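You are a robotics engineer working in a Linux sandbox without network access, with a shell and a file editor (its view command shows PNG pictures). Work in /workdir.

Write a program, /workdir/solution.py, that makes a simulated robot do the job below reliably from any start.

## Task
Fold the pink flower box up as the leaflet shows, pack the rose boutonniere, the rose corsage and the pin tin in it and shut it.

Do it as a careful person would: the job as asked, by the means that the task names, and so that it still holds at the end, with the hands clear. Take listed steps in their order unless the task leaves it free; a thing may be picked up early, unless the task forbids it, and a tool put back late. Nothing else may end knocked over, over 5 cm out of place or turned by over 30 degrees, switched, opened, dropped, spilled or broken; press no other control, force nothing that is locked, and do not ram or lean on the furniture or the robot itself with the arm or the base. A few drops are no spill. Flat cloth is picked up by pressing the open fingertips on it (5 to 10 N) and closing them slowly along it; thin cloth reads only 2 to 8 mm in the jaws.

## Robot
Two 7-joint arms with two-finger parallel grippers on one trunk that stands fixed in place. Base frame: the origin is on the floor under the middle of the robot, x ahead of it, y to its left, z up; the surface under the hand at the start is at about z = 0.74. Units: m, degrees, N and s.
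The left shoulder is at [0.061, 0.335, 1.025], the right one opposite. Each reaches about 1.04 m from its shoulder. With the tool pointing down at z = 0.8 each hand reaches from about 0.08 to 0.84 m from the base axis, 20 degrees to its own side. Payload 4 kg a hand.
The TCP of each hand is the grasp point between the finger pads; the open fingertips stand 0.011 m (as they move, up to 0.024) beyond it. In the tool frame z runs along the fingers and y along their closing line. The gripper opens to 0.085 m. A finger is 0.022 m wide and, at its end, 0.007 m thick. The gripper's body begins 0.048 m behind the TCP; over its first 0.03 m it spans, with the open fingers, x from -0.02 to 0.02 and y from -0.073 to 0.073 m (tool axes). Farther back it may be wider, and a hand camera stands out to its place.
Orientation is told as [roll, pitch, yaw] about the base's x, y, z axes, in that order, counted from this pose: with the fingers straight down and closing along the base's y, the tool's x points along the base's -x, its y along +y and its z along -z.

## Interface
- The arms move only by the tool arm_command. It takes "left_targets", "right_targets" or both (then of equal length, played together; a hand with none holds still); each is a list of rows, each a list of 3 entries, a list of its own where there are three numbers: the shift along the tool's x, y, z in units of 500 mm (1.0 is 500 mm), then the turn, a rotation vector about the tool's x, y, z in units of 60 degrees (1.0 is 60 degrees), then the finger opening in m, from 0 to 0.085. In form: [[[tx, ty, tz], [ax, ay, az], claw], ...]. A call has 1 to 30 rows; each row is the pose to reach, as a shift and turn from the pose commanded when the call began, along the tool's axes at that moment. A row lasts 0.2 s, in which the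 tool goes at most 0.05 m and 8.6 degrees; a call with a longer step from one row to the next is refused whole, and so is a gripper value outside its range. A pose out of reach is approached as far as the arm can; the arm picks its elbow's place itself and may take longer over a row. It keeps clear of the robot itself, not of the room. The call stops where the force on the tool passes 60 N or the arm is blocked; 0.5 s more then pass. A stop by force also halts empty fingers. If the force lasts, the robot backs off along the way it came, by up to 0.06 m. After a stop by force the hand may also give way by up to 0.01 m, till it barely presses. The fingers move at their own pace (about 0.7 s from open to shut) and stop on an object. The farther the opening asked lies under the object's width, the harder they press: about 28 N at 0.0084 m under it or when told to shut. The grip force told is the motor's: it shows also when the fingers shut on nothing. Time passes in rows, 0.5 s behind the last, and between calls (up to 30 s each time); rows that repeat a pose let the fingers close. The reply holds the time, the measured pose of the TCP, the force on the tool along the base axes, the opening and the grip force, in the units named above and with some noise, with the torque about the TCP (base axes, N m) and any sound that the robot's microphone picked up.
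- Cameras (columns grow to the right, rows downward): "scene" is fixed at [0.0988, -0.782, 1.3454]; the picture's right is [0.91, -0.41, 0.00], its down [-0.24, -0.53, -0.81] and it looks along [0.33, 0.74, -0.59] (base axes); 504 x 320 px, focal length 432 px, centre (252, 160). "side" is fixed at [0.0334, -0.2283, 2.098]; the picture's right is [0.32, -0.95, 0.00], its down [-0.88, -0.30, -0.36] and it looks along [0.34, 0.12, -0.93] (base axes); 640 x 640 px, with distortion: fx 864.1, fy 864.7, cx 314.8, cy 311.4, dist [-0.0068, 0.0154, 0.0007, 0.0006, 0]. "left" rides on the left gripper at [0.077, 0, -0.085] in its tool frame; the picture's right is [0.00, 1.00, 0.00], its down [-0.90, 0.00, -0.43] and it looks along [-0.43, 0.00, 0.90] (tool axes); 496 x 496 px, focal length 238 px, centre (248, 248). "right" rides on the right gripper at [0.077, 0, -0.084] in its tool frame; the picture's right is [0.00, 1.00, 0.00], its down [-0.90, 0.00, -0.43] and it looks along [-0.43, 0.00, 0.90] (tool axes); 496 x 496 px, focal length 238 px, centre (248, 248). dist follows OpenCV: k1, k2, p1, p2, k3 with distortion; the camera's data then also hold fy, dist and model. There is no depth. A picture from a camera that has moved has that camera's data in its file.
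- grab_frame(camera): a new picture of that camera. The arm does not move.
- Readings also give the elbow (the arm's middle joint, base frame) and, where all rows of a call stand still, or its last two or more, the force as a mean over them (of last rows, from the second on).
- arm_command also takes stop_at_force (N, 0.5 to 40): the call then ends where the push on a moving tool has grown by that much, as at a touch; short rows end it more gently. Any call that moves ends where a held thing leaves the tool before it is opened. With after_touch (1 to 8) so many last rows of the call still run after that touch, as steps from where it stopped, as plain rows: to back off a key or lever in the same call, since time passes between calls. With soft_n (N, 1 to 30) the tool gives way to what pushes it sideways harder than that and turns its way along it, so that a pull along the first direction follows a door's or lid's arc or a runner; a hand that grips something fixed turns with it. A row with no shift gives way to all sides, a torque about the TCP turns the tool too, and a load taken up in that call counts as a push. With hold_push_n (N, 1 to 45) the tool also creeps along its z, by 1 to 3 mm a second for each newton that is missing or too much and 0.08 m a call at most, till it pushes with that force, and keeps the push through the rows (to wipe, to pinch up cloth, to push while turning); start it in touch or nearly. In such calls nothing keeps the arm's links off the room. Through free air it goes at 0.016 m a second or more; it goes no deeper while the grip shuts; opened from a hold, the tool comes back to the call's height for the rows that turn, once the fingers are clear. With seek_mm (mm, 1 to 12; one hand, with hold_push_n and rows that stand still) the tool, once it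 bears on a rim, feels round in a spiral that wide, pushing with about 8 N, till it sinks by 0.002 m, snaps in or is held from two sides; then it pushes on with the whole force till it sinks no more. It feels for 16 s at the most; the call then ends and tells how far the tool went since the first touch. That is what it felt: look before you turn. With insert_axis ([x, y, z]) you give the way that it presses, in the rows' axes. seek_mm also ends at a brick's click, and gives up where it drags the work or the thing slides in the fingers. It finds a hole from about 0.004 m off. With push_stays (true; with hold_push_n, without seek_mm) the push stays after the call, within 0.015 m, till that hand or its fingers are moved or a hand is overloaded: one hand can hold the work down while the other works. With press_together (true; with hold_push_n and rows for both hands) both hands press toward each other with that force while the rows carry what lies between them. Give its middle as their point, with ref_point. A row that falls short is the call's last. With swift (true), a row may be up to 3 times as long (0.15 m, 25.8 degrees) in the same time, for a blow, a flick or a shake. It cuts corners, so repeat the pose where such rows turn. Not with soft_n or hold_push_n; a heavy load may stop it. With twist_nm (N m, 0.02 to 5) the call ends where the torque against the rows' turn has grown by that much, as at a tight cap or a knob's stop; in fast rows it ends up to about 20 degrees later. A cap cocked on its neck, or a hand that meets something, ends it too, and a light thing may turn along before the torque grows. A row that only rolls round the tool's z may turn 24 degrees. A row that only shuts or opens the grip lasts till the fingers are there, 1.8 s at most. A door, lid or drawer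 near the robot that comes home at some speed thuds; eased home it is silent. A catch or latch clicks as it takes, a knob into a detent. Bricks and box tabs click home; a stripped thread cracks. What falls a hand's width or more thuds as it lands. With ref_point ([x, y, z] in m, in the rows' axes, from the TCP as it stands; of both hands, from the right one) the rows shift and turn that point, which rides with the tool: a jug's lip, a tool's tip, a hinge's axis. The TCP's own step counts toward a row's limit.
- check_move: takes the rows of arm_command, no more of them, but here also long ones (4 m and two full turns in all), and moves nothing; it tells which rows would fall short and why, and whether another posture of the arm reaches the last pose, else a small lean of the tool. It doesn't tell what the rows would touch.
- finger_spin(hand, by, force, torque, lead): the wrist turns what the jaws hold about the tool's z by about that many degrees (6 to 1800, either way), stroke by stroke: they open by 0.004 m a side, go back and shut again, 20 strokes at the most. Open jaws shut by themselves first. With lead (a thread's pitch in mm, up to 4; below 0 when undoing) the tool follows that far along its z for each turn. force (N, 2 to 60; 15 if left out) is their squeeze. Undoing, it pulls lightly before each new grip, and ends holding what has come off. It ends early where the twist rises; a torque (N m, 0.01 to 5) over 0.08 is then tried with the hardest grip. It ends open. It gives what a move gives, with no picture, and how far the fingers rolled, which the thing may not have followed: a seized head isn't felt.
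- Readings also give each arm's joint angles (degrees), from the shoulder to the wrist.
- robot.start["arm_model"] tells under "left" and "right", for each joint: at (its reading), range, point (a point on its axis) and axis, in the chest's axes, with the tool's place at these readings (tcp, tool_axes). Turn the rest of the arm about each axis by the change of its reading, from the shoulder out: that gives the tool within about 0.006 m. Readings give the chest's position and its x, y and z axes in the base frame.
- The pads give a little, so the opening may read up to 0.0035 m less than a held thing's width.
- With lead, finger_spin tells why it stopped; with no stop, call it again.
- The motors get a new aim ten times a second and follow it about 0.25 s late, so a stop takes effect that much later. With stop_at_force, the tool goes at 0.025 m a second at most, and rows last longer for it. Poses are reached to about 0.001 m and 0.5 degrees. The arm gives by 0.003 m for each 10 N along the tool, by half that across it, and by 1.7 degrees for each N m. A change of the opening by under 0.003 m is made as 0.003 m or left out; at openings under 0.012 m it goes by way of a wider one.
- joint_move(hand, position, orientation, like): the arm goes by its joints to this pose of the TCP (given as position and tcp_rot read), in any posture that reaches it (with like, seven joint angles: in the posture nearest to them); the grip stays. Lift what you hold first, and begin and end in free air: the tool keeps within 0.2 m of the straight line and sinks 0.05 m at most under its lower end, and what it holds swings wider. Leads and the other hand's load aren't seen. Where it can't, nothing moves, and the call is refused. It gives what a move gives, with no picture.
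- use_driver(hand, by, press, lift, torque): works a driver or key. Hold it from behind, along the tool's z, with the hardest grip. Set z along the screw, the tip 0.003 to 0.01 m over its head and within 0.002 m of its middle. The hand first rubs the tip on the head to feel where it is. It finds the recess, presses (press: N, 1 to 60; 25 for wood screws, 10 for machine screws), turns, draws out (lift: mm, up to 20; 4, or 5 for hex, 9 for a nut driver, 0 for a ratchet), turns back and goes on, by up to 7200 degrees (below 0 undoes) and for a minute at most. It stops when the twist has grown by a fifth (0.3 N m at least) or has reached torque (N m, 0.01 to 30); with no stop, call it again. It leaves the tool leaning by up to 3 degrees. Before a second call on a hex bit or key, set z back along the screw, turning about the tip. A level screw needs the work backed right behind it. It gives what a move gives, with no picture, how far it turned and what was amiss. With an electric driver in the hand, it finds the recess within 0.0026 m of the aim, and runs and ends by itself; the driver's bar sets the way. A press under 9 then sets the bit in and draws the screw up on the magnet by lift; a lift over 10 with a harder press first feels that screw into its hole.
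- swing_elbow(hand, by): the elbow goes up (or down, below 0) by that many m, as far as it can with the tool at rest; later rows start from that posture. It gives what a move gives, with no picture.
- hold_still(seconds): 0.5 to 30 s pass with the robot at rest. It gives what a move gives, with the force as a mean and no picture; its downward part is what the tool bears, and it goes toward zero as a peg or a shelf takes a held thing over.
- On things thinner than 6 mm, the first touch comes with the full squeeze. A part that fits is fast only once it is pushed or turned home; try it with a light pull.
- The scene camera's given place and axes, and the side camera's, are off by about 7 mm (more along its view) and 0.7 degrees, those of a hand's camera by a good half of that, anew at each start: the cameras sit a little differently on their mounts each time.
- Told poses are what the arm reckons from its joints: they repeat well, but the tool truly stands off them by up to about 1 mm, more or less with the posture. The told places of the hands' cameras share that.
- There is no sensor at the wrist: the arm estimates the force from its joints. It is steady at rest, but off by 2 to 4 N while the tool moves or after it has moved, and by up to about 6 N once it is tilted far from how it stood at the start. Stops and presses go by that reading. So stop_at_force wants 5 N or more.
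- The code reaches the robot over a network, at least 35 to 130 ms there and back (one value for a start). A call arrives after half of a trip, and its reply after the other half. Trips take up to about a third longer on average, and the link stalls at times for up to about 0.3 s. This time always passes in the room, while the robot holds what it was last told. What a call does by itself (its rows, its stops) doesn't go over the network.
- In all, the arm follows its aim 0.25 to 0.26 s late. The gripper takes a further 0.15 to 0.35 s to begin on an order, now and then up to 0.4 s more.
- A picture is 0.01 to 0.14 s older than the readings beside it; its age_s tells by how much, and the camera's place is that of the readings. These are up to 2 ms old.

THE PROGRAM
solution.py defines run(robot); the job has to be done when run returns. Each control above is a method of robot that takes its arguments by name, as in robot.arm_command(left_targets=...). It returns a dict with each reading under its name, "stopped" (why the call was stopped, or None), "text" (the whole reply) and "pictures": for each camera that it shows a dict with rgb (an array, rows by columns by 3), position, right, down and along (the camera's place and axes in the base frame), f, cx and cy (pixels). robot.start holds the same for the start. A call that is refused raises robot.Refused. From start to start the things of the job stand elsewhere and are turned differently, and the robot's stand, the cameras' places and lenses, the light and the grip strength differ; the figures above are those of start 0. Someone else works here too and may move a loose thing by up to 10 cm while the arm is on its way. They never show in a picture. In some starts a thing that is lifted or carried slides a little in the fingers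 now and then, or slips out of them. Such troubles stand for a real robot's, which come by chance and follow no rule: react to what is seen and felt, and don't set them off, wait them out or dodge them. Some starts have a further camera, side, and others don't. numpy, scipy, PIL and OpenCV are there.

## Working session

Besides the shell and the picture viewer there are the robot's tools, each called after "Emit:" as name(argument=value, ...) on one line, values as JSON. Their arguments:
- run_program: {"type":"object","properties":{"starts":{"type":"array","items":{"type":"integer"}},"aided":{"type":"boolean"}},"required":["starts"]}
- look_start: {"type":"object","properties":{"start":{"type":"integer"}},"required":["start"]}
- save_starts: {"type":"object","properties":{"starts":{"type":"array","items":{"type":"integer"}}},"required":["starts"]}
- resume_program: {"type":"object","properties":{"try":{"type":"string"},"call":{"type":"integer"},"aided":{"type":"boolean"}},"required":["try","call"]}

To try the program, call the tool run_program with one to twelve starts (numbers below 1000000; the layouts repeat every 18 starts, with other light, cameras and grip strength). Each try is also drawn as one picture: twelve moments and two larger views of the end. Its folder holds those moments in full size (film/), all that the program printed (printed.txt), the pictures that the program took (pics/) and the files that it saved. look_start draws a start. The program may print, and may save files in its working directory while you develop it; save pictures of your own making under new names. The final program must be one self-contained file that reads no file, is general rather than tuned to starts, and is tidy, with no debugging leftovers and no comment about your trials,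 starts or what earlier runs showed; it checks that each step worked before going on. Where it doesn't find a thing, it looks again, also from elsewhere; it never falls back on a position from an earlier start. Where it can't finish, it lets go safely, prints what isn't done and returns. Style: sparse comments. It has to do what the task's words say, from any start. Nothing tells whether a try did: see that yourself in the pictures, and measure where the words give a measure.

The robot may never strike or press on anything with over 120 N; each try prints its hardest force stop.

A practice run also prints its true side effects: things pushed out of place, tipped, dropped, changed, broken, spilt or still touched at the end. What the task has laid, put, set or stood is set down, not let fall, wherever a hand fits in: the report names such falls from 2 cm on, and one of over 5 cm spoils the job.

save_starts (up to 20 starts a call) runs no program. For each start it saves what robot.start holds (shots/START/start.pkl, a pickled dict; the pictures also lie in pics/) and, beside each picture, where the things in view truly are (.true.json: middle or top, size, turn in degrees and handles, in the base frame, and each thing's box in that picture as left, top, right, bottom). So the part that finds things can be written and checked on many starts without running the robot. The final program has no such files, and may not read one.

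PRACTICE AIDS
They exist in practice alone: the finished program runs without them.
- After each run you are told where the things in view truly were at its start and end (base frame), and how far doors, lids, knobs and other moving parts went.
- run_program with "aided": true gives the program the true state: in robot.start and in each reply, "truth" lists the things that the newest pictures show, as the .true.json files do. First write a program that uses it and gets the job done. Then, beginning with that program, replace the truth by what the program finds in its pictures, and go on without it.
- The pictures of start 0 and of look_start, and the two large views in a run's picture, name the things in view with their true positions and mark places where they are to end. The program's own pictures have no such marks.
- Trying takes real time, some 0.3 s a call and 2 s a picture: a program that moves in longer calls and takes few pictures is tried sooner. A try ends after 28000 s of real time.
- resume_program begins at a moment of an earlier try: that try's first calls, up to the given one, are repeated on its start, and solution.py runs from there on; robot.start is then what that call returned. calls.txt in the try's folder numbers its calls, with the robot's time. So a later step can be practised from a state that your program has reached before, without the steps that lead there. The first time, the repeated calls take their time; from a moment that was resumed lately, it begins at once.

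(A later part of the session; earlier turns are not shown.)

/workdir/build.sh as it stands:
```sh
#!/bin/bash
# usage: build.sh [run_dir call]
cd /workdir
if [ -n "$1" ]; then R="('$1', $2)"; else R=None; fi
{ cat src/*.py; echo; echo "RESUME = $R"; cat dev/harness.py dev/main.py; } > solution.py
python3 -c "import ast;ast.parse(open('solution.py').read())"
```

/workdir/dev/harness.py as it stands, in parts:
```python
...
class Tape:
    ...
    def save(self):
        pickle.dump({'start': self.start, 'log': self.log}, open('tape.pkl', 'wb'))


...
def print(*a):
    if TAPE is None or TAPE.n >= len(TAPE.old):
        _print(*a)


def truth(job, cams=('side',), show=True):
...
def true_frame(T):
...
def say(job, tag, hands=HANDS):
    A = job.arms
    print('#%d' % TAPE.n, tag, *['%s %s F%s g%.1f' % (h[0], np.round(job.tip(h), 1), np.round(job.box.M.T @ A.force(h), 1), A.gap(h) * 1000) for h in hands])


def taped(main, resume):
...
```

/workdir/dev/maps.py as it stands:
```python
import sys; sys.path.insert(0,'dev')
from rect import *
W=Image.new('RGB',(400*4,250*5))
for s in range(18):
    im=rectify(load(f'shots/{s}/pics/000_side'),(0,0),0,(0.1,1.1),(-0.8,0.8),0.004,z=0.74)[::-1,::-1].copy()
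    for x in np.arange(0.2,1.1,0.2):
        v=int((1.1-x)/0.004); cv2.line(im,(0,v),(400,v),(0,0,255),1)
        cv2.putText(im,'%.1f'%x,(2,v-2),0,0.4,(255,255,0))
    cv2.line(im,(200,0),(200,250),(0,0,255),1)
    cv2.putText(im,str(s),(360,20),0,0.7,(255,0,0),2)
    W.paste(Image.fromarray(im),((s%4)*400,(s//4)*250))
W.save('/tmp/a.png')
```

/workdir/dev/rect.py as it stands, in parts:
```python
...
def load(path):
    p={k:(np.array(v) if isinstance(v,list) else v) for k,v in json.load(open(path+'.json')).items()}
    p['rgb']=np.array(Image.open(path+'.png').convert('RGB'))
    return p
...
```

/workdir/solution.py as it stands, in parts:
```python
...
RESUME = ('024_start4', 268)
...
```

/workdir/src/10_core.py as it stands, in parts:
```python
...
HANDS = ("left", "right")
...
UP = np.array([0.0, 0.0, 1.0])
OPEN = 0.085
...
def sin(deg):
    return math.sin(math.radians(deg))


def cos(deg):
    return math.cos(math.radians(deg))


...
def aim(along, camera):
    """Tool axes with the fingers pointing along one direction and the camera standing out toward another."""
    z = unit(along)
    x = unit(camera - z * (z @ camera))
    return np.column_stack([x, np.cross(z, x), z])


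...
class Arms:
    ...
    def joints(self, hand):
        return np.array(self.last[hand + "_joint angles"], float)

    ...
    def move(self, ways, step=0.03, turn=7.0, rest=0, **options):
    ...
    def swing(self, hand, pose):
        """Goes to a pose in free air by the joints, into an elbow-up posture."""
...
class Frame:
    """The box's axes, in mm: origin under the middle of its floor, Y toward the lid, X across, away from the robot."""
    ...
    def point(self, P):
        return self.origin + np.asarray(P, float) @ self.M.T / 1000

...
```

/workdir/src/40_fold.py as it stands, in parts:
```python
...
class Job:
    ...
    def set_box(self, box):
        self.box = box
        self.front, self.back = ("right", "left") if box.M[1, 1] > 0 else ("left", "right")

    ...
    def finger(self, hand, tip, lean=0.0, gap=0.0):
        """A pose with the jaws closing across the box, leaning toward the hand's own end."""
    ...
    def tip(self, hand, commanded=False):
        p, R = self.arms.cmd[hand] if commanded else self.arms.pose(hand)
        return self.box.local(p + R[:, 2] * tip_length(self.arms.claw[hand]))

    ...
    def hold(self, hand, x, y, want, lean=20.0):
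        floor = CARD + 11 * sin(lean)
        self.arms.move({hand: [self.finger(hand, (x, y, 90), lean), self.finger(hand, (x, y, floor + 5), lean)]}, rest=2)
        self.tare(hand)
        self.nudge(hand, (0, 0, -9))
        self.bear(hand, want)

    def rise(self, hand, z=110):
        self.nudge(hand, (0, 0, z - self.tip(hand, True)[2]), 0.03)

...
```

```bash
cd /workdir; python3 - <<'E'
import json,glob,math,pickle
for s in range(18):
    T={}
    for f in glob.glob('shots/%d/pics/*.true.json'%s):
        for t in json.load(open(f))['things']: T[t['name']]=t
    b=T['pink flower box']
    g=lambda n:'%5.2f %5.2f %4.0f'%(*T[n]['centre'][:2],T[n]['yaw']) if n in T else '   ---          '
    st=pickle.load(open('shots/%d/start.pkl'%s,'rb'))
    print('%2d'%s,'box %.3f %6.3f h%5.0f z%.3f'%(*b['centre'][:2],(b['yaw']+90+180)%360-180,b['foot_top_z'][0]),'leaf',g('flower box leaflet'),'bout',g('rose boutonniere'),'cors',g('rose corsage'),'tin',g('pin tin'),len(st['pictures']), [round(v,3) for v in st['chest position']][2], [n for n in T if 'box' not in n and n not in('rose boutonniere','rose corsage','pin tin')], [round(v,2) for v in st['pictures']['scene']['position']])
E
python3 dev/maps.py
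```

```text
 0 box 0.463 -0.114 h   76 z0.740 leaf    ---           bout  0.45 -0.39    7 cors  0.59  0.28   21 tin  0.36 -0.38  -62 4 1.025 [] [np.float64(0.1), np.float64(-0.78), np.float64(1.35)]
 1 box 0.556  0.029 h   76 z0.740 leaf    ---           bout  0.53 -0.24  -16 cors  0.67  0.51 -107 tin  0.44 -0.27 -149 4 1.025 [] [np.float64(0.09), np.float64(-1.23), np.float64(1.86)]
 2 box 0.525  0.008 h  -52 z0.740 leaf    ---           bout  0.53 -0.34   21 cors  0.58  0.38 -154 tin  0.44 -0.34    4 4 1.025 [] [np.float64(0.29), np.float64(-0.96), np.float64(1.75)]
 3 box 0.612 -0.086 h   93 z0.740 leaf    ---           bout  0.61 -0.34    2 cors  0.55  0.34  -42 tin  0.46 -0.37  -98 4 1.025 [] [np.float64(0.03), np.float64(-0.64), np.float64(1.36)]
 4 box 0.400 -0.045 h   89 z0.740 leaf  0.72  0.08  -93 bout  0.48 -0.35    6 cors  0.57  0.39  154 tin  0.27 -0.43  -97 4 1.025 [] [np.float64(-0.16), np.float64(1.4), np.float64(1.74)]
 5 box 0.374  0.155 h  -76 z0.740 leaf  0.75  0.20 -102 bout  0.64 -0.20  -22 cors  0.45  0.42   20 tin  0.41 -0.31  -27 4 1.025 [] [np.float64(0.39), np.float64(0.79), np.float64(1.46)]
 6 box 0.377 -0.125 h  109 z0.740 leaf    ---           bout  0.38 -0.40  -16 cors  0.66  0.31  104 tin  0.47 -0.34    8 4 1.025 [] [np.float64(0.57), np.float64(-0.75), np.float64(1.53)]
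 7 box 0.395 -0.091 h   58 z0.740 leaf  0.76 -0.11 -107 bout  0.52 -0.28  -28 cors  0.49  0.36   99 tin  0.37 -0.37   -1 4 1.025 [] [np.float64(0.42), np.float64(0.98), np.float64(1.65)]
 8 box 0.411 -0.052 h   90 z0.740 leaf  0.69  0.01  -81 bout  0.52 -0.30   22 cors  0.34  0.39  -78 tin  0.30 -0.32 -146 4 1.025 [] [np.float64(-0.09), np.float64(0.47), np.float64(1.63)]
 9 box 0.340 -0.202 h   77 z0.740 leaf    ---           bout  0.49 -0.49  -27 cors  0.32  0.24  139 tin  0.59 -0.46   84 4 1.025 [] [np.float64(0.01), np.float64(-0.86), np.float64(1.38)]
10 box 0.511 -0.169 h   68 z0.740 leaf    ---           bout  0.71 -0.42    2 cors  0.56  0.23   80 tin  0.56 -0.55  -27 4 1.024 [] [np.float64(0.0), np.float64(-0.76), np.float64(1.35)]
11 box 0.562 -0.049 h   99 z0.740 leaf    ---           bout  0.56 -0.29  -17 cors  0.57  0.36  153 tin  0.58 -0.42   82 4 1.025 [] [np.float64(0.22), np.float64(-0.92), np.float64(1.77)]
12 box 0.418  0.051 h -109 z0.740 leaf    ---           bout  0.59 -0.24  -26 cors  0.46  0.43  -67 tin  0.35 -0.44 -124 4 1.025 [] [np.float64(0.23), np.float64(0.83), np.float64(1.37)]
13 box 0.437 -0.073 h   98 z0.740 leaf    ---           bout  0.56 -0.39  -29 cors  0.46  0.35  -93 tin  0.30 -0.38  111 4 1.025 [] [np.float64(0.22), np.float64(-1.4), np.float64(1.96)]
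14 box 0.579 -0.064 h  113 z0.740 leaf    ---           bout  0.45 -0.33  -33 cors  0.55  0.43   76 tin  0.63 -0.43 -116 4 1.025 [] [np.float64(0.3), np.float64(-0.74), np.float64(1.5)]
15 box 0.567 -0.056 h  108 z0.740 leaf    ---           bout  0.56 -0.30   -5 cors  0.78  0.22  145 tin  0.45 -0.35   57 4 1.025 [] [np.float64(-0.51), np.float64(0.69), np.float64(1.99)]
16 box 0.527  0.234 h -117 z0.740 leaf    ---           bout  0.59 -0.20   19 cors  0.45  0.52  -28 tin  0.50 -0.21   31 4 1.025 [] [np.float64(0.03), np.float64(0.71), np.float64(1.5)]
17 box 0.610  0.078 h  -84 z0.740 leaf    ---           bout  0.72 -0.30   -3 cors  0.72  0.47  -47 tin  0.80 -0.38  141 4 1.025 [] [np.float64(0.3), np.float64(1.0), np.float64(1.81)]
```

View /tmp/a.png

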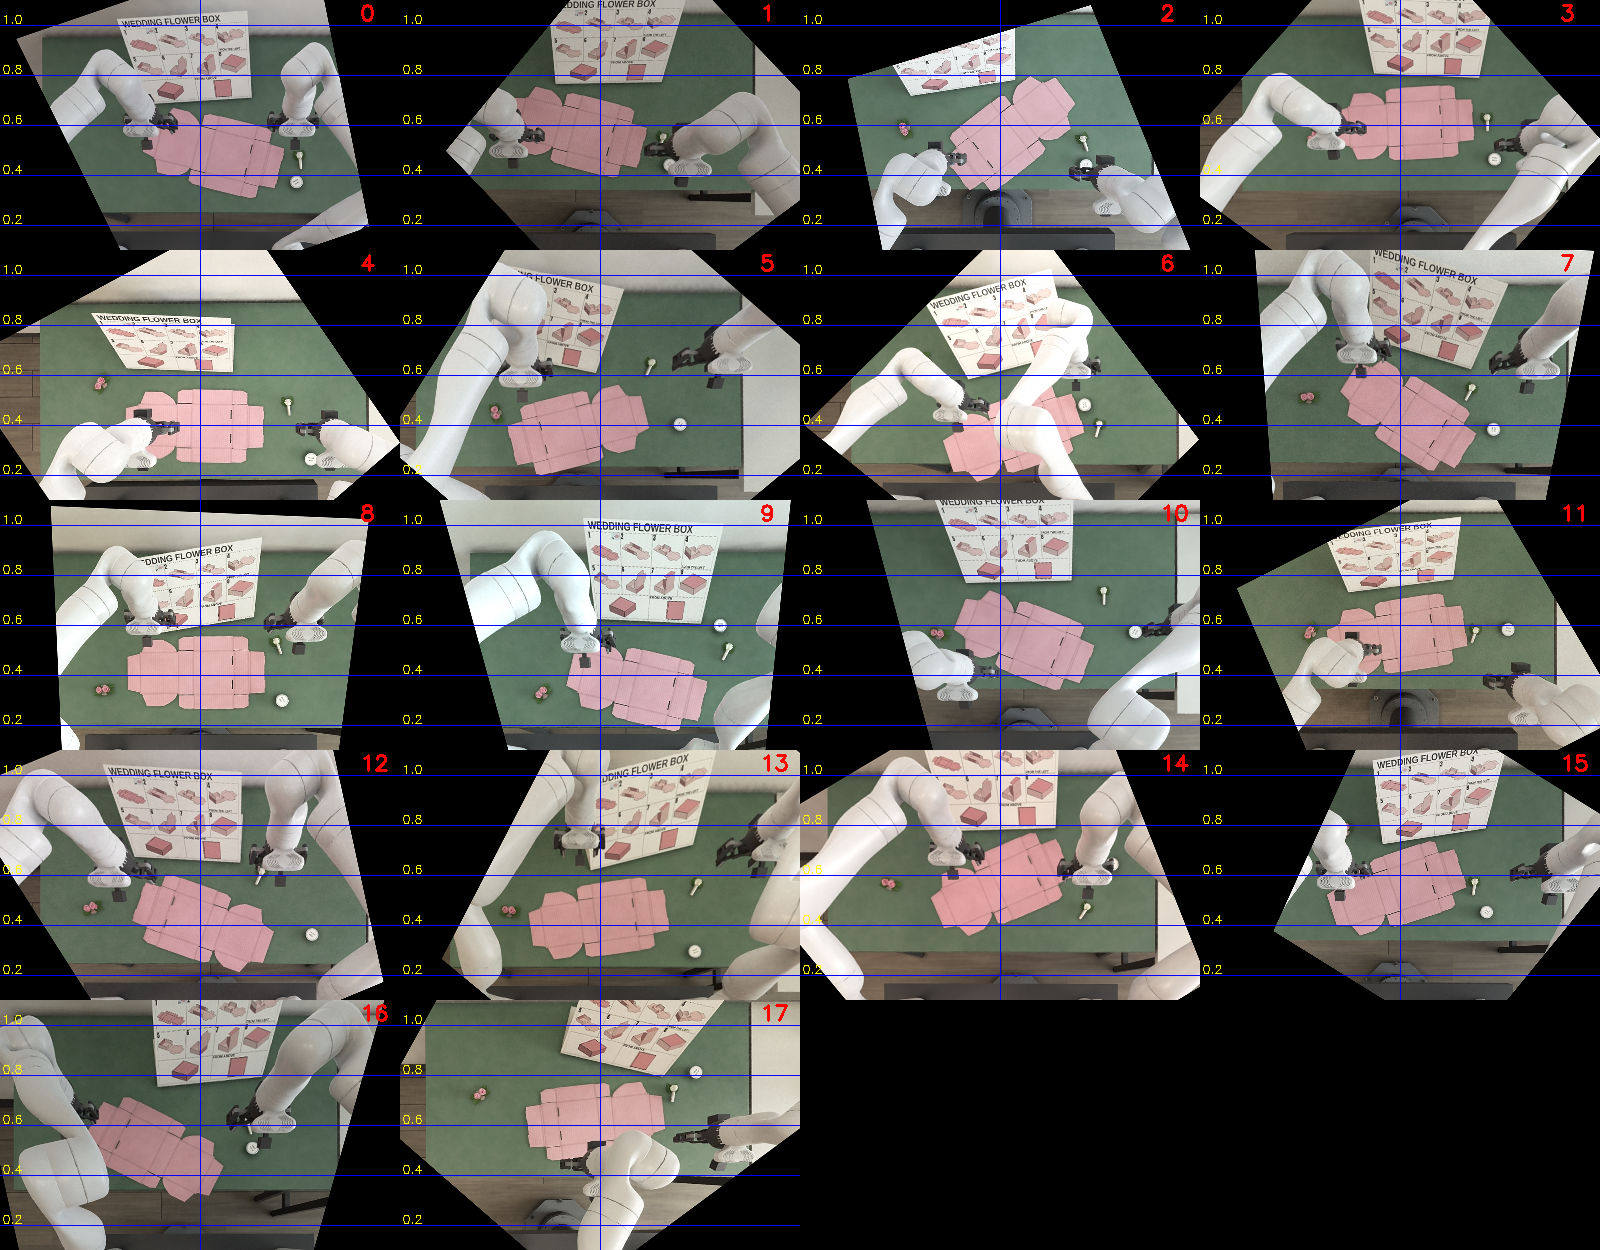

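```bash
cd /workdir; python3 - <<'E'
import pickle,numpy as np
np.set_printoptions(suppress=True,precision=2,linewidth=200)
for s in range(18):
    st=pickle.load(open('shots/%d/start.pkl'%s,'rb'))
    print('%2d'%s,*[' %s %s q%s'%(np.round(st[h+'_position'],2),np.round(st[h+'_tcp_rot']).astype(int),np.round(st[h+'_joint angles']).astype(int)) for h in('left','right')], [ (c,p['rgb'].shape[:2],int(p['f']),'dist' in p) for c,p in st['pictures'].items() if c!='side' and c!='right'])
print(st['pictures']['side'].keys(), st['pictures']['left'].keys()); print(st['arm_model']['left']['range'])
E
```

```text
 0  [0.45 0.09 1.04] [0 0 0] q[ 14  24 -27  81  11  78 139]  [ 0.44 -0.33  1.08] [0 0 0] q[122 -36  81  92  36  94 140] [('scene', (320, 504), 431, False), ('left', (496, 496), 238, False)]
 1  [0.48 0.25 1.02] [0 0 0] q[-17  22 -39  88  14  74 156]  [ 0.43 -0.16  1.08] [0 0 0] q[ -7  18 -44  84  13  83 143] [('scene', (320, 504), 439, False), ('left', (496, 496), 238, False)]
 2  [0.51 0.17 1.03] [0 0 0] q[ -2  28 -35  77  16  79 148]  [ 0.48 -0.25  1.06] [0 0 0] q[-33  33 -75  83  32  88 140] [('scene', (320, 504), 439, False), ('left', (496, 496), 238, False)]
 3  [0.53 0.14 0.99] [0 0 0] q[  5  32 -30  78  16  74 145]  [ 0.47 -0.37  1.05] [0 0 0] q[  44   25   74   91  -24   82 -148] [('scene', (320, 504), 389, False), ('left', (496, 496), 238, False)]
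 4  [0.45 0.07 1.06] [0 0 0] q[ 22  24 -17  76   7  82 141]  [ 0.44 -0.39  1.04] [0 0 0] q[  36   17   60   96  -15   76 -154] [('scene', (320, 504), 439, False), ('left', (496, 496), 238, False)]
 5  [0.47 0.28 1.08] [0 0 0] q[-36  25 -66  84  23  86 151]  [ 0.51 -0.19  1.04] [0 0 0] q[-13  31 -51  78  24  83 143] [('scene', (320, 504), 319, False), ('left', (496, 496), 238, False)]
 6  [0.38 0.02 0.99] [0 0 0] q[ 50  21   8  90  -3  69 138]  [ 0.5  -0.33  0.99] [0 0 0] q[  28   23   41   92  -16   70 -163] [('scene', (320, 504), 439, False), ('left', (496, 496), 238, False)]
 7  [0.54 0.09 1.01] [0 0 0] q[ 11  36 -32  68  18  81 140]  [ 0.49 -0.32  1.04] [0 0 0] q[-41  33 -70  86  31  83 150] [('scene', (320, 504), 436, False), ('left', (496, 496), 238, False)]
 8  [0.52 0.15 0.98] [0 0 0] q[  0  33 -36  80  20  73 142]  [ 0.48 -0.25  1.05] [0 0 0] q[-31  34 -74  83  32  87 139] [('scene', (320, 504), 372, False), ('left', (496, 496), 238, False)]
 9  [ 0.38 -0.01  1.01] [0 0 0] q[ 44  23  -4  84   2  73 132]  [ 0.46 -0.6   1.03] [0 0 0] q[ -15   26   29   80  -12   78 -135] [('scene', (320, 504), 439, False), ('left', (496, 496), 238, False)]
10  [ 0.38 -0.01  1.02] [0 0 0] q[ 44  23  -4  82   2  75 132]  [ 0.5  -0.56  1.  ] [0 0 0] q[  -6   30   36   80  -18   76 -137] [('scene', (320, 504), 439, False), ('left', (496, 496), 238, False)]
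11  [0.53 0.13 0.99] [0 0 0] q[  4  34 -34  76  19  75 142]  [ 0.46 -0.3   1.08] [0 0 0] q[-44  32 -83  86  32  90 143] [('scene', (320, 504), 439, False), ('left', (496, 496), 238, False)]
12  [0.44 0.13 1.06] [0 0 0] q[  7  20 -30  83  10  80 143]  [ 0.48 -0.26  1.07] [0 0 0] q[-35  32 -75  82  31  89 142] [('scene', (320, 504), 327, False), ('left', (496, 496), 238, False)]
13  [0.54 0.08 1.01] [0 0 0] q[ 16  35 -23  67  13  80 143]  [ 0.48 -0.37  1.05] [0 0 0] q[  34   22   58   88  -19   81 -155] [('scene', (320, 504), 439, False), ('left', (496, 496), 238, False)]
14  [0.54 0.08 0.98] [0 0 0] q[ 13  37 -28  71  17  76 140]  [ 0.47 -0.27  1.03] [0 0 0] q[-39  38 -82  90  38  85 135] [('scene', (320, 504), 414, False), ('left', (496, 496), 238, False)]
15  [0.52 0.16 1.02] [0 0 0] q[  3  28 -27  78  13  77 150]  [ 0.51 -0.37  1.04] [0 0 0] q[  30   25   54   85  -20   81 -155] [('scene', (320, 504), 439, False), ('left', (496, 496), 238, False)]
16  [0.5  0.4  0.98] [0 0 0] q[  18   25   40   91  -17   70 -154]  [ 0.45 -0.1   1.07] [0 0 0] q[ 14  22 -25  77   9  83 141] [('scene', (320, 504), 322, False), ('left', (496, 496), 238, False)]
17  [0.43 0.16 1.07] [0 0 0] q[ -1  16 -33  85   9  81 147]  [ 0.51 -0.19  1.  ] [0 0 0] q[-14  32 -50  84  25  75 141] [('scene', (320, 504), 423, False), ('left', (496, 496), 238, False)]
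dict_keys(['position', 'right', 'down', 'along', 'f', 'cx', 'cy', 'fy', 'dist', 'model', 'age_s', 'rgb']) dict_keys(['position', 'right', 'down', 'along', 'f', 'cx', 'cy', 'age_s', 'rgb'])
[[-175.0, 175.0], [-126.0, 126.0], [-175.0, 175.0], [2.0, 145.0], [-175.0, 175.0], [-117.0, 117.0], [-175.0, 175.0]]
```

```bash
cd /workdir; cp dev/main.py dev/main_full.py; cat > dev/main.py <<'E'


def main(robot):
    J = Job(robot); A = J.arms
    T = truth(J, ('side', 'scene'))
    J.set_box(true_frame(T))
    F, B = J.front, J.back
    A.move({h: [(np.array([*A.cmd[h][0][:2], 1.12]), A.cmd[h][1], 0.0)] for h in HANDS}, step=0.045)
    X, Y = np.eye(3)[:2]
    order = HANDS if A.cmd['left'][0][1] + A.cmd['right'][0][1] < 0 else HANDS[::-1]
    for h in order:
        s = A.chain[h].side
        A.swing(h, (np.array([0.42, 0.27 * s, 1.12]), aim([sin(20), 0, -cos(20)], X), 0.0))
        print(h, A.joints(h))
    T.update(truth(J, ['left', 'right', 'scene']))
    c = J.box.point((0, 70, 0))
    for h in HANDS:
        s = A.chain[h].side
        home = (*A.cmd[h], 0.0)
        for yaw, tilt, d in [(0, 10, 0.24), (90, 5, 0.26)]:
            cam = np.array([cos(yaw), s * sin(yaw), 0])
            R = aim(cam * sin(tilt) - UP * cos(tilt), cam)
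            p = np.array([min(c[0], 0.58), c[1], 0.74]) + UP * d - cam * 0.04
            A.move({h: [(p, R, 0.0)]}, step=0.045, turn=8.4, rest=1)
            print(h, A.joints(h))
            T.update(truth(J, [h]))
        A.move({h: [home]}, step=0.045, turn=8.4)
    for n in ('rose boutonniere', 'rose corsage', 'pin tin'):
        c = np.array(T[n]['centre'])
        h = HANDS[c[1] < 0]
        home = (*A.cmd[h], 0.0)
        R = aim([sin(15), 0, -cos(15)], X)
        A.move({h: [(np.array([c[0] - 0.05, c[1], 1.05]), R, OPEN), (np.array([c[0] - 0.05, c[1], 0.83]), R, OPEN)]}, step=0.045, turn=8.4, rest=1)
        truth(J, [h])
        A.move({h: [(np.array([c[0] - 0.05, c[1], 1.05]), R, OPEN), home]}, step=0.045, turn=8.4)
    J.set_box(true_frame(truth(J, ('side', 'scene'))))
    spots = {F: (0, -60), B: (0, 200)}
    for h in HANDS:
        J.hold(h, *spots[h], np.array([0, 0, 6]), 10)
    say(J, 'pressed')
    tips = {h: J.tip(h, True) for h in HANDS}
    old = J.box
    goal = np.array([old.origin[0] - 0.07, old.origin[1] + 0.02, 0.74]), 90 * np.sign(old.heading)
    ways = {h: [] for h in HANDS}
    for k in np.linspace(0, 1, 9)[1:]:
        J.box = Frame(old.origin + (goal[0] - old.origin) * k, old.heading + (goal[1] - old.heading) * k)
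        for h in HANDS:
            ways[h].append(J.finger(h, tips[h], 10))
    A.move(ways, step=0.02, rest=2)
    say(J, 'dragged'); truth(J, ['side', 'scene'])
    for h in HANDS:
        J.rise(h)
    truth(J, ['side', 'scene'])


run = taped(main, RESUME)
E
./build.sh
```

```text
(no output)
```

Emit:
run_program(starts=[14,16], aided=true)

```text
start 14: the program crashed; ended at 37 s after 18 calls; force stops 0; side effects: none; picture: runs/029_start14/film.png
truly, at the start (base frame, m): pink flower box middle [0.579, -0.064, 0.741], turned 23.0 degrees; rose boutonniere middle [0.45, -0.332, 0.753], turned -33.0 degrees; pink flower box inside top [0.578, -0.063, 0.743], turned 23.0 degrees; rose corsage middle [0.554, 0.435, 0.755], turned 76.0 degrees; pin tin middle [0.627, -0.435, 0.75], turned -116.0 degrees; pink flower box back wall middle [0.534, 0.037, 0.741], turned to -0.0 degrees (shut 90.0, open 0.0); pink flower box lid middle [0.493, 0.134, 0.741], turned to 0.0 degrees (shut 90.0, open 0.0); pink flower box right back ear middle [0.642, 0.08, 0.741], turned to 0.0 degrees (shut 90.0, open 0.0); pink flower box right lid wing middle [0.587, 0.179, 0.741], turned to 0.0 degrees (shut 90.0, open 0.0); pink flower box left back ear middle [0.43, -0.011, 0.741], turned to 0.0 degrees (shut 90.0, open 0.0); pink flower box left lid wing middle [0.395, 0.096, 0.741], turned to 0.0 degrees (shut 90.0, open 0.0); pink flower box lid flap middle [0.452, 0.227, 0.741], turned to 0.0 degrees (shut 90.0, open 0.0); pink flower box left front ear middle [0.515, -0.209, 0.741], turned to -0.0 degrees (shut 90.0, open 0.0); pink flower box right side middle [0.685, -0.018, 0.741], turned to -0.0 degrees (shut 90.0, open 0.0); pink flower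 box left side middle [0.472, -0.11, 0.741], turned to -0.0 degrees (shut 90.0, open 0.0); pink flower box wall top middle [0.635, -0.196, 0.741], turned to -0.0 degrees (shut 90.0, open 0.0)
truly, at the end (base frame, m): pink flower box middle [0.579, -0.064, 0.741], turned 23.0 degrees; rose boutonniere middle [0.45, -0.332, 0.753], turned -33.0 degrees; pink flower box inside top [0.578, -0.063, 0.743], turned 23.0 degrees; rose corsage middle [0.554, 0.435, 0.755], turned 76.0 degrees; pin tin middle [0.627, -0.435, 0.75], turned -116.0 degrees; pink flower box lid flap middle [0.452, 0.227, 0.741], turned to 0.0 degrees (shut 90.0, open 0.0); pink flower box left front ear middle [0.515, -0.209, 0.741], turned to -0.0 degrees (shut 90.0, open 0.0); pink flower box lid middle [0.493, 0.134, 0.741], turned to 0.0 degrees (shut 90.0, open 0.0); pink flower box left side middle [0.472, -0.11, 0.741], turned to -0.0 degrees (shut 90.0, open 0.0); pink flower box left lid wing middle [0.395, 0.096, 0.741], turned to 0.0 degrees (shut 90.0, open 0.0); pink flower box right lid wing middle [0.587, 0.179, 0.741], turned to 0.0 degrees (shut 90.0, open 0.0); pink flower box front wall middle [0.623, -0.166, 0.741], turned to -0.0 degrees (shut 90.0, open 0.0); pink flower box wall top middle [0.635, -0.196, 0.741], turned to -0.0 degrees (shut 90.0, open 0.0); pink flower box inner wall middle [0.648, -0.225, 0.741], turned to -0.0 degrees (shut 90.0, open 0.0)
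truly, parts that move: pink flower box back wall turns from 90 (shut) to 0 (open) degrees: -0 at the start, -0 to -0 on the way, -0 at the end; pink flower box lid turns from 90 (shut) to 0 (open) degrees: 0 at the start, 0 to 0 on the way, 0 at the end; pink flower box right back ear turns from 90 (shut) to 0 (open) degrees: 0 at the start, 0 to 0 on the way, 0 at the end; pink flower box right lid wing turns from 90 (shut) to 0 (open) degrees: 0 at the start, 0 to 0 on the way, 0 at the end; pink flower box left back ear turns from 90 (shut) to 0 (open) degrees: 0 at the start, 0 to 0 on the way, 0 at the end; pink flower box left lid wing turns from 90 (shut) to 0 (open) degrees: 0 at the start, 0 to 0 on the way, 0 at the end; pink flower box lid flap turns from 90 (shut) to 0 (open) degrees: 0 at the start, 0 to 0 on the way, 0 at the end; pink flower box left front ear turns from 90 (shut) to 0 (open) degrees: -0 at the start, -0 to -0 on the way, -0 at the end
   #2 T  
left [ 13.5  -7.1   0.7 102.7   4.7  64.9 -13.9]
right [ 12.2  -7.   -0.7 102.8   4.8  64.8 -14.2]
   #8 T  box [0 0 1] 23.0 0
left [ 33.7  31.8  -9.7  77.   12.8  64.6 -46.4]
   #10 T  box [0 0 1] 23.0 0
left [  42.2   48.9   10.5   40.    -3.9   94.5 -125.2]
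   #12 T  box [0 0 1] 23.0 0
right [ 34.5  31.6  -8.8  77.2  12.6  64.2 -46.5]
   #15 T  box [0 0 1] 23.0 0
right [  42.3   49.    11.2   39.8   -4.4   94.7 -125. ]
   #17 T  box [0 0 1] 23.0 0
Traceback (most recent call last):
  File "solution.py", line 498, in run
    main(TAPE)
    ~~~~^^^^^^
  File "solution.py", line 531, in main
    h = HANDS[c[1] < 0]
        ~~~~~^^^^^^^^^^
TypeError: tuple indices must be integers or slices, not numpy.bool

start 16: the program crashed; ended at 34 s after 18 calls; force stops 0; side effects: none; picture: runs/029_start16/film.png
truly, at the start (base frame, m): pink flower box middle [0.527, 0.234, 0.741], turned 153.0 degrees; rose boutonniere middle [0.594, -0.198, 0.753], turned 19.0 degrees; pink flower box inside top [0.527, 0.232, 0.743], turned 153.0 degrees; rose corsage middle [0.446, 0.52, 0.755], turned -28.0 degrees; pin tin middle [0.499, -0.212, 0.75], turned 31.0 degrees; pink flower box right front ear middle [0.473, 0.382, 0.741], turned to -0.0 degrees (shut 90.0, open 0.0); pink flower box wall top middle [0.592, 0.361, 0.741], turned to -0.0 degrees (shut 90.0, open 0.0); pink flower box front wall middle [0.577, 0.333, 0.741], turned to -0.0 degrees (shut 90.0, open 0.0); pink flower box inner wall middle [0.606, 0.39, 0.741], turned to -0.0 degrees (shut 90.0, open 0.0); pink flower box right side middle [0.424, 0.286, 0.741], turned to -0.0 degrees (shut 90.0, open 0.0); pink flower box left front ear middle [0.679, 0.278, 0.741], turned to -0.0 degrees (shut 90.0, open 0.0); pink flower box lid flap middle [0.384, -0.049, 0.741], turned to 0.0 degrees (shut 90.0, open 0.0); pink flower box left lid wing middle [0.521, -0.01, 0.741], turned to 0.0 degrees (shut 90.0, open 0.0); pink flower box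 right back ear middle [0.376, 0.19, 0.741], turned to 0.0 degrees (shut 90.0, open 0.0); pink flower box left side middle [0.631, 0.181, 0.741], turned to -0.0 degrees (shut 90.0, open 0.0); pink flower box lid middle [0.43, 0.041, 0.741], turned to 0.0 degrees (shut 90.0, open 0.0)
truly, at the end (base frame, m): pink flower box middle [0.527, 0.234, 0.741], turned 153.0 degrees; rose boutonniere middle [0.594, -0.198, 0.753], turned 19.0 degrees; pink flower box inside top [0.527, 0.232, 0.743], turned 153.0 degrees; rose corsage middle [0.446, 0.52, 0.755], turned -28.0 degrees; pin tin middle [0.499, -0.212, 0.75], turned 31.0 degrees; pink flower box right side middle [0.424, 0.286, 0.741], turned to -0.0 degrees (shut 90.0, open 0.0); pink flower box right back ear middle [0.376, 0.19, 0.741], turned to 0.0 degrees (shut 90.0, open 0.0); pink flower box right front ear middle [0.473, 0.382, 0.741], turned to -0.0 degrees (shut 90.0, open 0.0); pink flower box back wall middle [0.477, 0.135, 0.741], turned to -0.0 degrees (shut 90.0, open 0.0); pink flower box front wall middle [0.577, 0.333, 0.741], turned to -0.0 degrees (shut 90.0, open 0.0); pink flower box wall top middle [0.592, 0.361, 0.741], turned to -0.0 degrees (shut 90.0, open 0.0); pink flower box right lid wing middle [0.335, 0.085, 0.741], turned to 0.0 degrees (shut 90.0, open 0.0); pink flower box inner wall middle [0.606, 0.39, 0.741], turned to -0.0 degrees (shut 90.0, open 0.0); pink flower box lid flap middle [0.384, -0.049, 0.741], turned to 0.0 degrees (shut 90.0, open 0.0); pink flower box left side middle [0.631, 0.181, 0.741], turned to -0.0 degrees (shut 90.0, open 0.0); pink flower box lid middle [0.43, 0.041, 0.741], turned to 0.0 degrees (shut 90.0, open 0.0)
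truly, parts that move: pink flower box right front ear turns from 90 (shut) to 0 (open) degrees: -0 at the start, -0 to -0 on the way, -0 at the end; pink flower box wall top turns from 90 (shut) to 0 (open) degrees: -0 at the start, -0 to -0 on the way, -0 at the end; pink flower box front wall turns from 90 (shut) to 0 (open) degrees: -0 at the start, -0 to -0 on the way, -0 at the end; pink flower box inner wall turns from 90 (shut) to 0 (open) degrees: -0 at the start, -0 to -0 on the way, -0 at the end; pink flower box right side turns from 90 (shut) to 0 (open) degrees: -0 at the start, -0 to -0 on the way, -0 at the end; pink flower box left front ear turns from 90 (shut) to 0 (open) degrees: -0 at the start, -0 to -0 on the way, -0 at the end; pink flower box lid flap turns from 90 (shut) to 0 (open) degrees: 0 at the start, 0 to 0 on the way, 0 at the end; pink flower box left lid wing turns from 90 (shut) to 0 (open) degrees: 0 at the start, 0 to 0 on the way, 0 at the end
   #2 T  
right [ 13.1  -7.    0.1 102.8   4.9  64.8 -14.5]
left [ 18.1  -7.1   4.5 102.8   5.6  65.1 -15.1]
   #8 T  box [0 0 1] 153.0 0
left [ 21.   13.8  -4.7 104.5   7.   52.8 -29.2]
   #10 T  box [0 0 1] 153.0 0
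left [  35.4   26.9   13.1   80.5   -1.5   75.2 -113.3]
   #12 T  box [0 0 1] 153.0 0
right [ 35.   56.6 -64.2  51.5  58.8  91.5 -79.6]
   #15 T  box [0 0 1] 153.0 0
  #16 right hand out of reach, approached as far as the arm can: row 1 (row 1: the arm would meet the other arm; short by 0.005 m and 8.0 degrees)
right [ 35.   56.6 -64.1  51.5  58.8  91.5 -79.6]
   #17 T  box [0 0 1] 153.0 0
Traceback (most recent call last):
  File "solution.py", line 498, in run
    main(TAPE)
    ~~~~^^^^^^
  File "solution.py", line 531, in main
    h = HANDS[c[1] < 0]
        ~~~~~^^^^^^^^^^
TypeError: tuple indices must be integers or slices, not numpy.bool
```

```bash
cd /workdir; sed -i 's/h = HANDS\[c\[1\] < 0\]/h = HANDS[int(c[1] < 0)]/; s/0.27 \* s, 1.12/0.36 * s, 1.12/; /print(h, A.joints(h))/d; s/p = np.array(\[min(c\[0\], 0.58), c\[1\], 0.74\])/p = np.array([min(c[0], 0.58), s * max(s * c[1], -0.05), 0.74])/' dev/main.py; ./build.sh
```

```text
(no output)
```

Emit:
run_program(starts=[14,16], aided=true)

```text
start 14: the program ran to its end; ended at 73 s after 41 calls; force stops 0; side effects: none; picture: runs/030_start14/film.png
truly, at the start (base frame, m): pink flower box middle [0.579, -0.064, 0.741], turned 23.0 degrees; rose boutonniere middle [0.45, -0.332, 0.753], turned -33.0 degrees; pink flower box inside top [0.578, -0.063, 0.743], turned 23.0 degrees; rose corsage middle [0.554, 0.435, 0.755], turned 76.0 degrees; pin tin middle [0.627, -0.435, 0.75], turned -116.0 degrees; pink flower box back wall middle [0.534, 0.037, 0.741], turned to -0.0 degrees (shut 90.0, open 0.0); pink flower box lid middle [0.493, 0.134, 0.741], turned to 0.0 degrees (shut 90.0, open 0.0); pink flower box right back ear middle [0.642, 0.08, 0.741], turned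 to 0.0 degrees (shut 90.0, open 0.0); pink flower box right lid wing middle [0.587, 0.179, 0.741], turned to 0.0 degrees (shut 90.0, open 0.0); pink flower box left back ear middle [0.43, -0.011, 0.741], turned to 0.0 degrees (shut 90.0, open 0.0); pink flower box left lid wing middle [0.395, 0.096, 0.741], turned to 0.0 degrees (shut 90.0, open 0.0); pink flower box lid flap middle [0.452, 0.227, 0.741], turned to 0.0 degrees (shut 90.0, open 0.0); pink flower box left front ear middle [0.515, -0.209, 0.741], turned to -0.0 degrees (shut 90.0, open 0.0); pink flower box right side middle [0.685, -0.018, 0.741], turned to -0.0 degrees (shut 90.0, open 0.0); pink flower box left side middle [0.472, -0.11, 0.741], turned to -0.0 degrees (shut 90.0, open 0.0); pink flower box wall top middle [0.635, -0.196, 0.741], turned to -0.0 degrees (shut 90.0, open 0.0)
truly, at the end (base frame, m): pink flower box middle [0.555, -0.051, 0.741], turned 15.0 degrees; rose boutonniere middle [0.45, -0.332, 0.753], turned -33.0 degrees; pink flower box inside top [0.555, -0.05, 0.743], turned 15.0 degrees; rose corsage middle [0.554, 0.435, 0.755], turned 76.0 degrees; pin tin middle [0.627, -0.435, 0.75], turned -116.0 degrees; pink flower box lid middle [0.499, 0.158, 0.741], turned to -0.0 degrees (shut 90.0, open 0.0); pink flower box left side middle [0.443, -0.081, 0.742], turned to 0.0 degrees (shut 90.0, open 0.0); pink flower box left front ear middle [0.471, -0.185, 0.742], turned to 0.0 degrees (shut 90.0, open 0.0); pink flower box front wall middle [0.584, -0.158, 0.742], turned to 0.0 degrees (shut 90.0, open 0.0); pink flower box right lid wing middle [0.599, 0.188, 0.742], turned to 0.1 degrees (shut 90.0, open 0.0); pink flower box lid flap middle [0.473, 0.255, 0.742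], turned to 0.2 degrees (shut 90.0, open 0.0); pink flower box back wall middle [0.526, 0.056, 0.741], turned to -0.0 degrees (shut 90.0, open 0.0); pink flower box left lid wing middle [0.397, 0.134, 0.742], turned to 0.1 degrees (shut 90.0, open 0.0); pink flower box wall top middle [0.592, -0.189, 0.742], turned to -0.0 degrees (shut 90.0, open 0.0); pink flower box inner wall middle [0.6, -0.22, 0.742], turned to -0.0 degrees (shut 90.0, open 0.0); pink flower box right back ear middle [0.639, 0.083, 0.742], turned to 0.1 degrees (shut 90.0, open 0.0)
truly, parts that move: pink flower box back wall turns from 90 (shut) to 0 (open) degrees: -0 at the start, -0 to -0 on the way, -0 at the end; pink flower box lid turns from 90 (shut) to 0 (open) degrees: 0 at the start, 0 to 0 on the way, -0 at the end; pink flower box right back ear turns from 90 (shut) to 0 (open) degrees: 0 at the start, 0 to 0.1 on the way, 0.1 at the end; pink flower box right lid wing turns from 90 (shut) to 0 (open) degrees: 0 at the start, 0 to 0.1 on the way, 0.1 at the end; pink flower box left back ear turns from 90 (shut) to 0 (open) degrees: 0 at the start, 0 to 0 on the way, 0 at the end; pink flower box left lid wing turns from 90 (shut) to 0 (open) degrees: 0 at the start, 0 to 0.1 on the way, 0.1 at the end; pink flower box lid flap turns from 90 (shut) to 0 (open) degrees: 0 at the start, 0 to 0.2 on the way, 0.2 at the end; pink flower box left front ear turns from 90 (shut) to 0 (open) degrees: -0 at the start, -0 to -0 on the way, 0 at the end
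   #2 T  
   #8 T  box [0 0 1] 23.0 0
   #10 T  box [0 0 1] 23.0 0
   #12 T  box [0 0 1] 23.0 0
   #15 T  box [0 0 1] 23.0 0
   #17 T  box [0 0 1] 23.0 0
   #20 T  box [0 0 1] 23.0 0
   #23 T  box [0 0 1] 23.0 0
   #26 T  box [0 0 1] 23.0 0
   #29 T  box [0 0 1] 23.0 0
#34 pressed l [ -0.2 199.6   4.4] F[-0.9  0.5  7. ] g0.0 r [  0.2 -59.9   4.5] F[1.  1.  3.7] g0.0
#35 dragged l [ -0.3 197.8   4.6] F[-2.6 -1.8  6.2] g0.0 r [ -0.2 -59.4   4.6] F[3.1 1.4 4.1] g0.0
   #37 T  box [46 -7  1] 15.0 0
   #41 T  box [46 -7  1] 15.0 0

start 16: the program crashed; ended at 72 s after 36 calls; force stops 0; side effects: wedding box is still touched; wedding box right dust is still touched; picture: runs/030_start16/film.png
truly, at the start (base frame, m): pink flower box middle [0.527, 0.234, 0.741], turned 153.0 degrees; rose boutonniere middle [0.594, -0.198, 0.753], turned 19.0 degrees; pink flower box inside top [0.527, 0.232, 0.743], turned 153.0 degrees; rose corsage middle [0.446, 0.52, 0.755], turned -28.0 degrees; pin tin middle [0.499, -0.212, 0.75], turned 31.0 degrees; pink flower box right front ear middle [0.473, 0.382, 0.741], turned to -0.0 degrees (shut 90.0, open 0.0); pink flower box wall top middle [0.592, 0.361, 0.741], turned to -0.0 degrees (shut 90.0, open 0.0); pink flower box front wall middle [0.577, 0.333, 0.741], turned to -0.0 degrees (shut 90.0, open 0.0); pink flower box inner wall middle [0.606, 0.39, 0.741], turned to -0.0 degrees (shut 90.0, open 0.0); pink flower box right side middle [0.424, 0.286, 0.741], turned to -0.0 degrees (shut 90.0, open 0.0); pink flower box left front ear middle [0.679, 0.278, 0.741], turned to -0.0 degrees (shut 90.0, open 0.0); pink flower box lid flap middle [0.384, -0.049, 0.741], turned to 0.0 degrees (shut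 90.0, open 0.0); pink flower box left lid wing middle [0.521, -0.01, 0.741], turned to 0.0 degrees (shut 90.0, open 0.0); pink flower box right back ear middle [0.376, 0.19, 0.741], turned to 0.0 degrees (shut 90.0, open 0.0); pink flower box left side middle [0.631, 0.181, 0.741], turned to -0.0 degrees (shut 90.0, open 0.0); pink flower box lid middle [0.43, 0.041, 0.741], turned to 0.0 degrees (shut 90.0, open 0.0)
truly, at the end (base frame, m): pink flower box middle [0.517, 0.224, 0.741], turned 131.0 degrees; rose boutonniere middle [0.594, -0.198, 0.753], turned 19.0 degrees; pink flower box inside top [0.515, 0.223, 0.743], turned 131.0 degrees; rose corsage middle [0.446, 0.52, 0.755], turned -28.0 degrees; pin tin middle [0.499, -0.212, 0.75], turned 31.0 degrees; pink flower box right lid wing middle [0.283, 0.157, 0.741], turned to -1.6 degrees (shut 90.0, open 0.0); pink flower box front wall middle [0.6, 0.297, 0.742], turned to 0.1 degrees (shut 90.0, open 0.0); pink flower box right back ear middle [0.359, 0.239, 0.742], turned to 0.1 degrees (shut 90.0, open 0.0); pink flower box wall top middle [0.624, 0.318, 0.742], turned to -0.0 degrees (shut 90.0, open 0.0); pink flower box lid middle [0.354, 0.081, 0.742], turned to -0.5 degrees (shut 90.0, open 0.0); pink flower box left side middle [0.593, 0.137, 0.742], turned to 0.1 degrees (shut 90.0, open 0.0); pink flower box left front ear middle [0.674, 0.208, 0.742], turned to 0.1 degrees (shut 90.0, open 0.0); pink flower box back wall middle [0.433, 0.151, 0.742], turned to 0.3 degrees (shut 90.0, open 0.0); pink flower box inner wall middle [0.648, 0.339, 0.742], turned to -0.0 degrees (shut 90.0, open 0.0); pink flower box right side middle [0.44, 0.311, 0.742], turned to 0.3 degrees (shut 90.0,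 open 0.0); pink flower box right front ear middle [0.521, 0.382, 0.742], turned to 0.1 degrees (shut 90.0, open 0.0)
truly, parts that move: pink flower box right front ear turns from 90 (shut) to 0 (open) degrees: -0 at the start, -0 to 0.1 on the way, 0.1 at the end; pink flower box wall top turns from 90 (shut) to 0 (open) degrees: -0 at the start, -0 to -0 on the way, -0 at the end; pink flower box front wall turns from 90 (shut) to 0 (open) degrees: -0 at the start, -0 to 0.1 on the way, 0.1 at the end; pink flower box inner wall turns from 90 (shut) to 0 (open) degrees: -0 at the start, -0 to -0 on the way, -0 at the end; pink flower box right side turns from 90 (shut) to 0 (open) degrees: -0 at the start, -0 to 0.3 on the way, 0.3 at the end; pink flower box left front ear turns from 90 (shut) to 0 (open) degrees: -0 at the start, -0 to 0.1 on the way, 0.1 at the end; pink flower box lid flap turns from 90 (shut) to 0 (open) degrees: 0 at the start, 0 to 0 on the way, 0 at the end; pink flower box left lid wing turns from 90 (shut) to 0 (open) degrees: 0 at the start, 0 to 0 on the way, 0 at the end
   #2 T  
   #8 T  box [0 0 1] 153.0 0
   #10 T  box [0 0 1] 153.0 0
   #12 T  box [0 0 1] 153.0 0
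   #15 T  box [0 0 1] 153.0 0
   #17 T  box [0 0 1] 153.0 0
   #20 T  box [0 0 1] 153.0 0
   #23 T  box [0 0 1] 153.0 0
   #26 T  box [0 0 1] 153.0 0
   #29 T  box [0 0 1] 153.0 0
#34 pressed l [  0.1 -60.2   4.3] F[-1.1  3.9  6.5] g0.0 r [  0.5 199.6   4.7] F[ 1.1 -1.7  1.9] g0.0
  #35 right hand out of reach, approached as far as the arm can: row 10 (row 10: joint 7 at its end (1 is at the shoulder); short by 0.014 m and 4.0 degrees)
REFUSED arm_command row 1 steps farther than a row can; nothing moved
Traceback (most recent call last):
  File "solution.py", line 498, in run
    main(TAPE)
    ~~~~^^^^^^
  File "solution.py", line 548, in main
    A.move(ways, step=0.02, rest=2)
    ~~~~~~^^^^^^^^^^^^^^^^^^^^^^^^^
  File "solution.py", line 164, in move
    self.last = self.robot.arm_command(**rows, **options)
                ~~~~~~~~~~~~~~~~~~~~~~^^^^^^^^^^^^^^^^^^^
  File "solution.py", line 443, in call
    raise self.Refused(r[1])
Refused: row 1 steps farther than a row can; nothing moved
```

```bash
cd /workdir; ls runs/030_start14/pics | grep png | tr '\n' ' '; python3 - <<'E'
from PIL import Image
import glob
W=Image.new('RGB',(496*3,496*3))
fs=[f for f in sorted(glob.glob('runs/030_start14/pics/*.png')) if 'left' in f or 'right' in f]
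fs=[f for f in fs if '/000' not in f]
for i,f in enumerate(fs[:9]): W.paste(Image.open(f).convert('RGB'),((i%3)*496,(i//3)*496))
W.save('/tmp/a.png')
E
```

```text
000_left.png 000_right.png 000_scene.png 000_side.png 001_side.png 002_scene.png 008_left.png 009_right.png 010_scene.png 012_left.png 015_left.png 019_right.png 021_right.png 025_right.png 029_left.png 033_right.png 035_side.png 036_scene.png 046_side.png 047_scene.png 050_side.png 051_scene.png 
```

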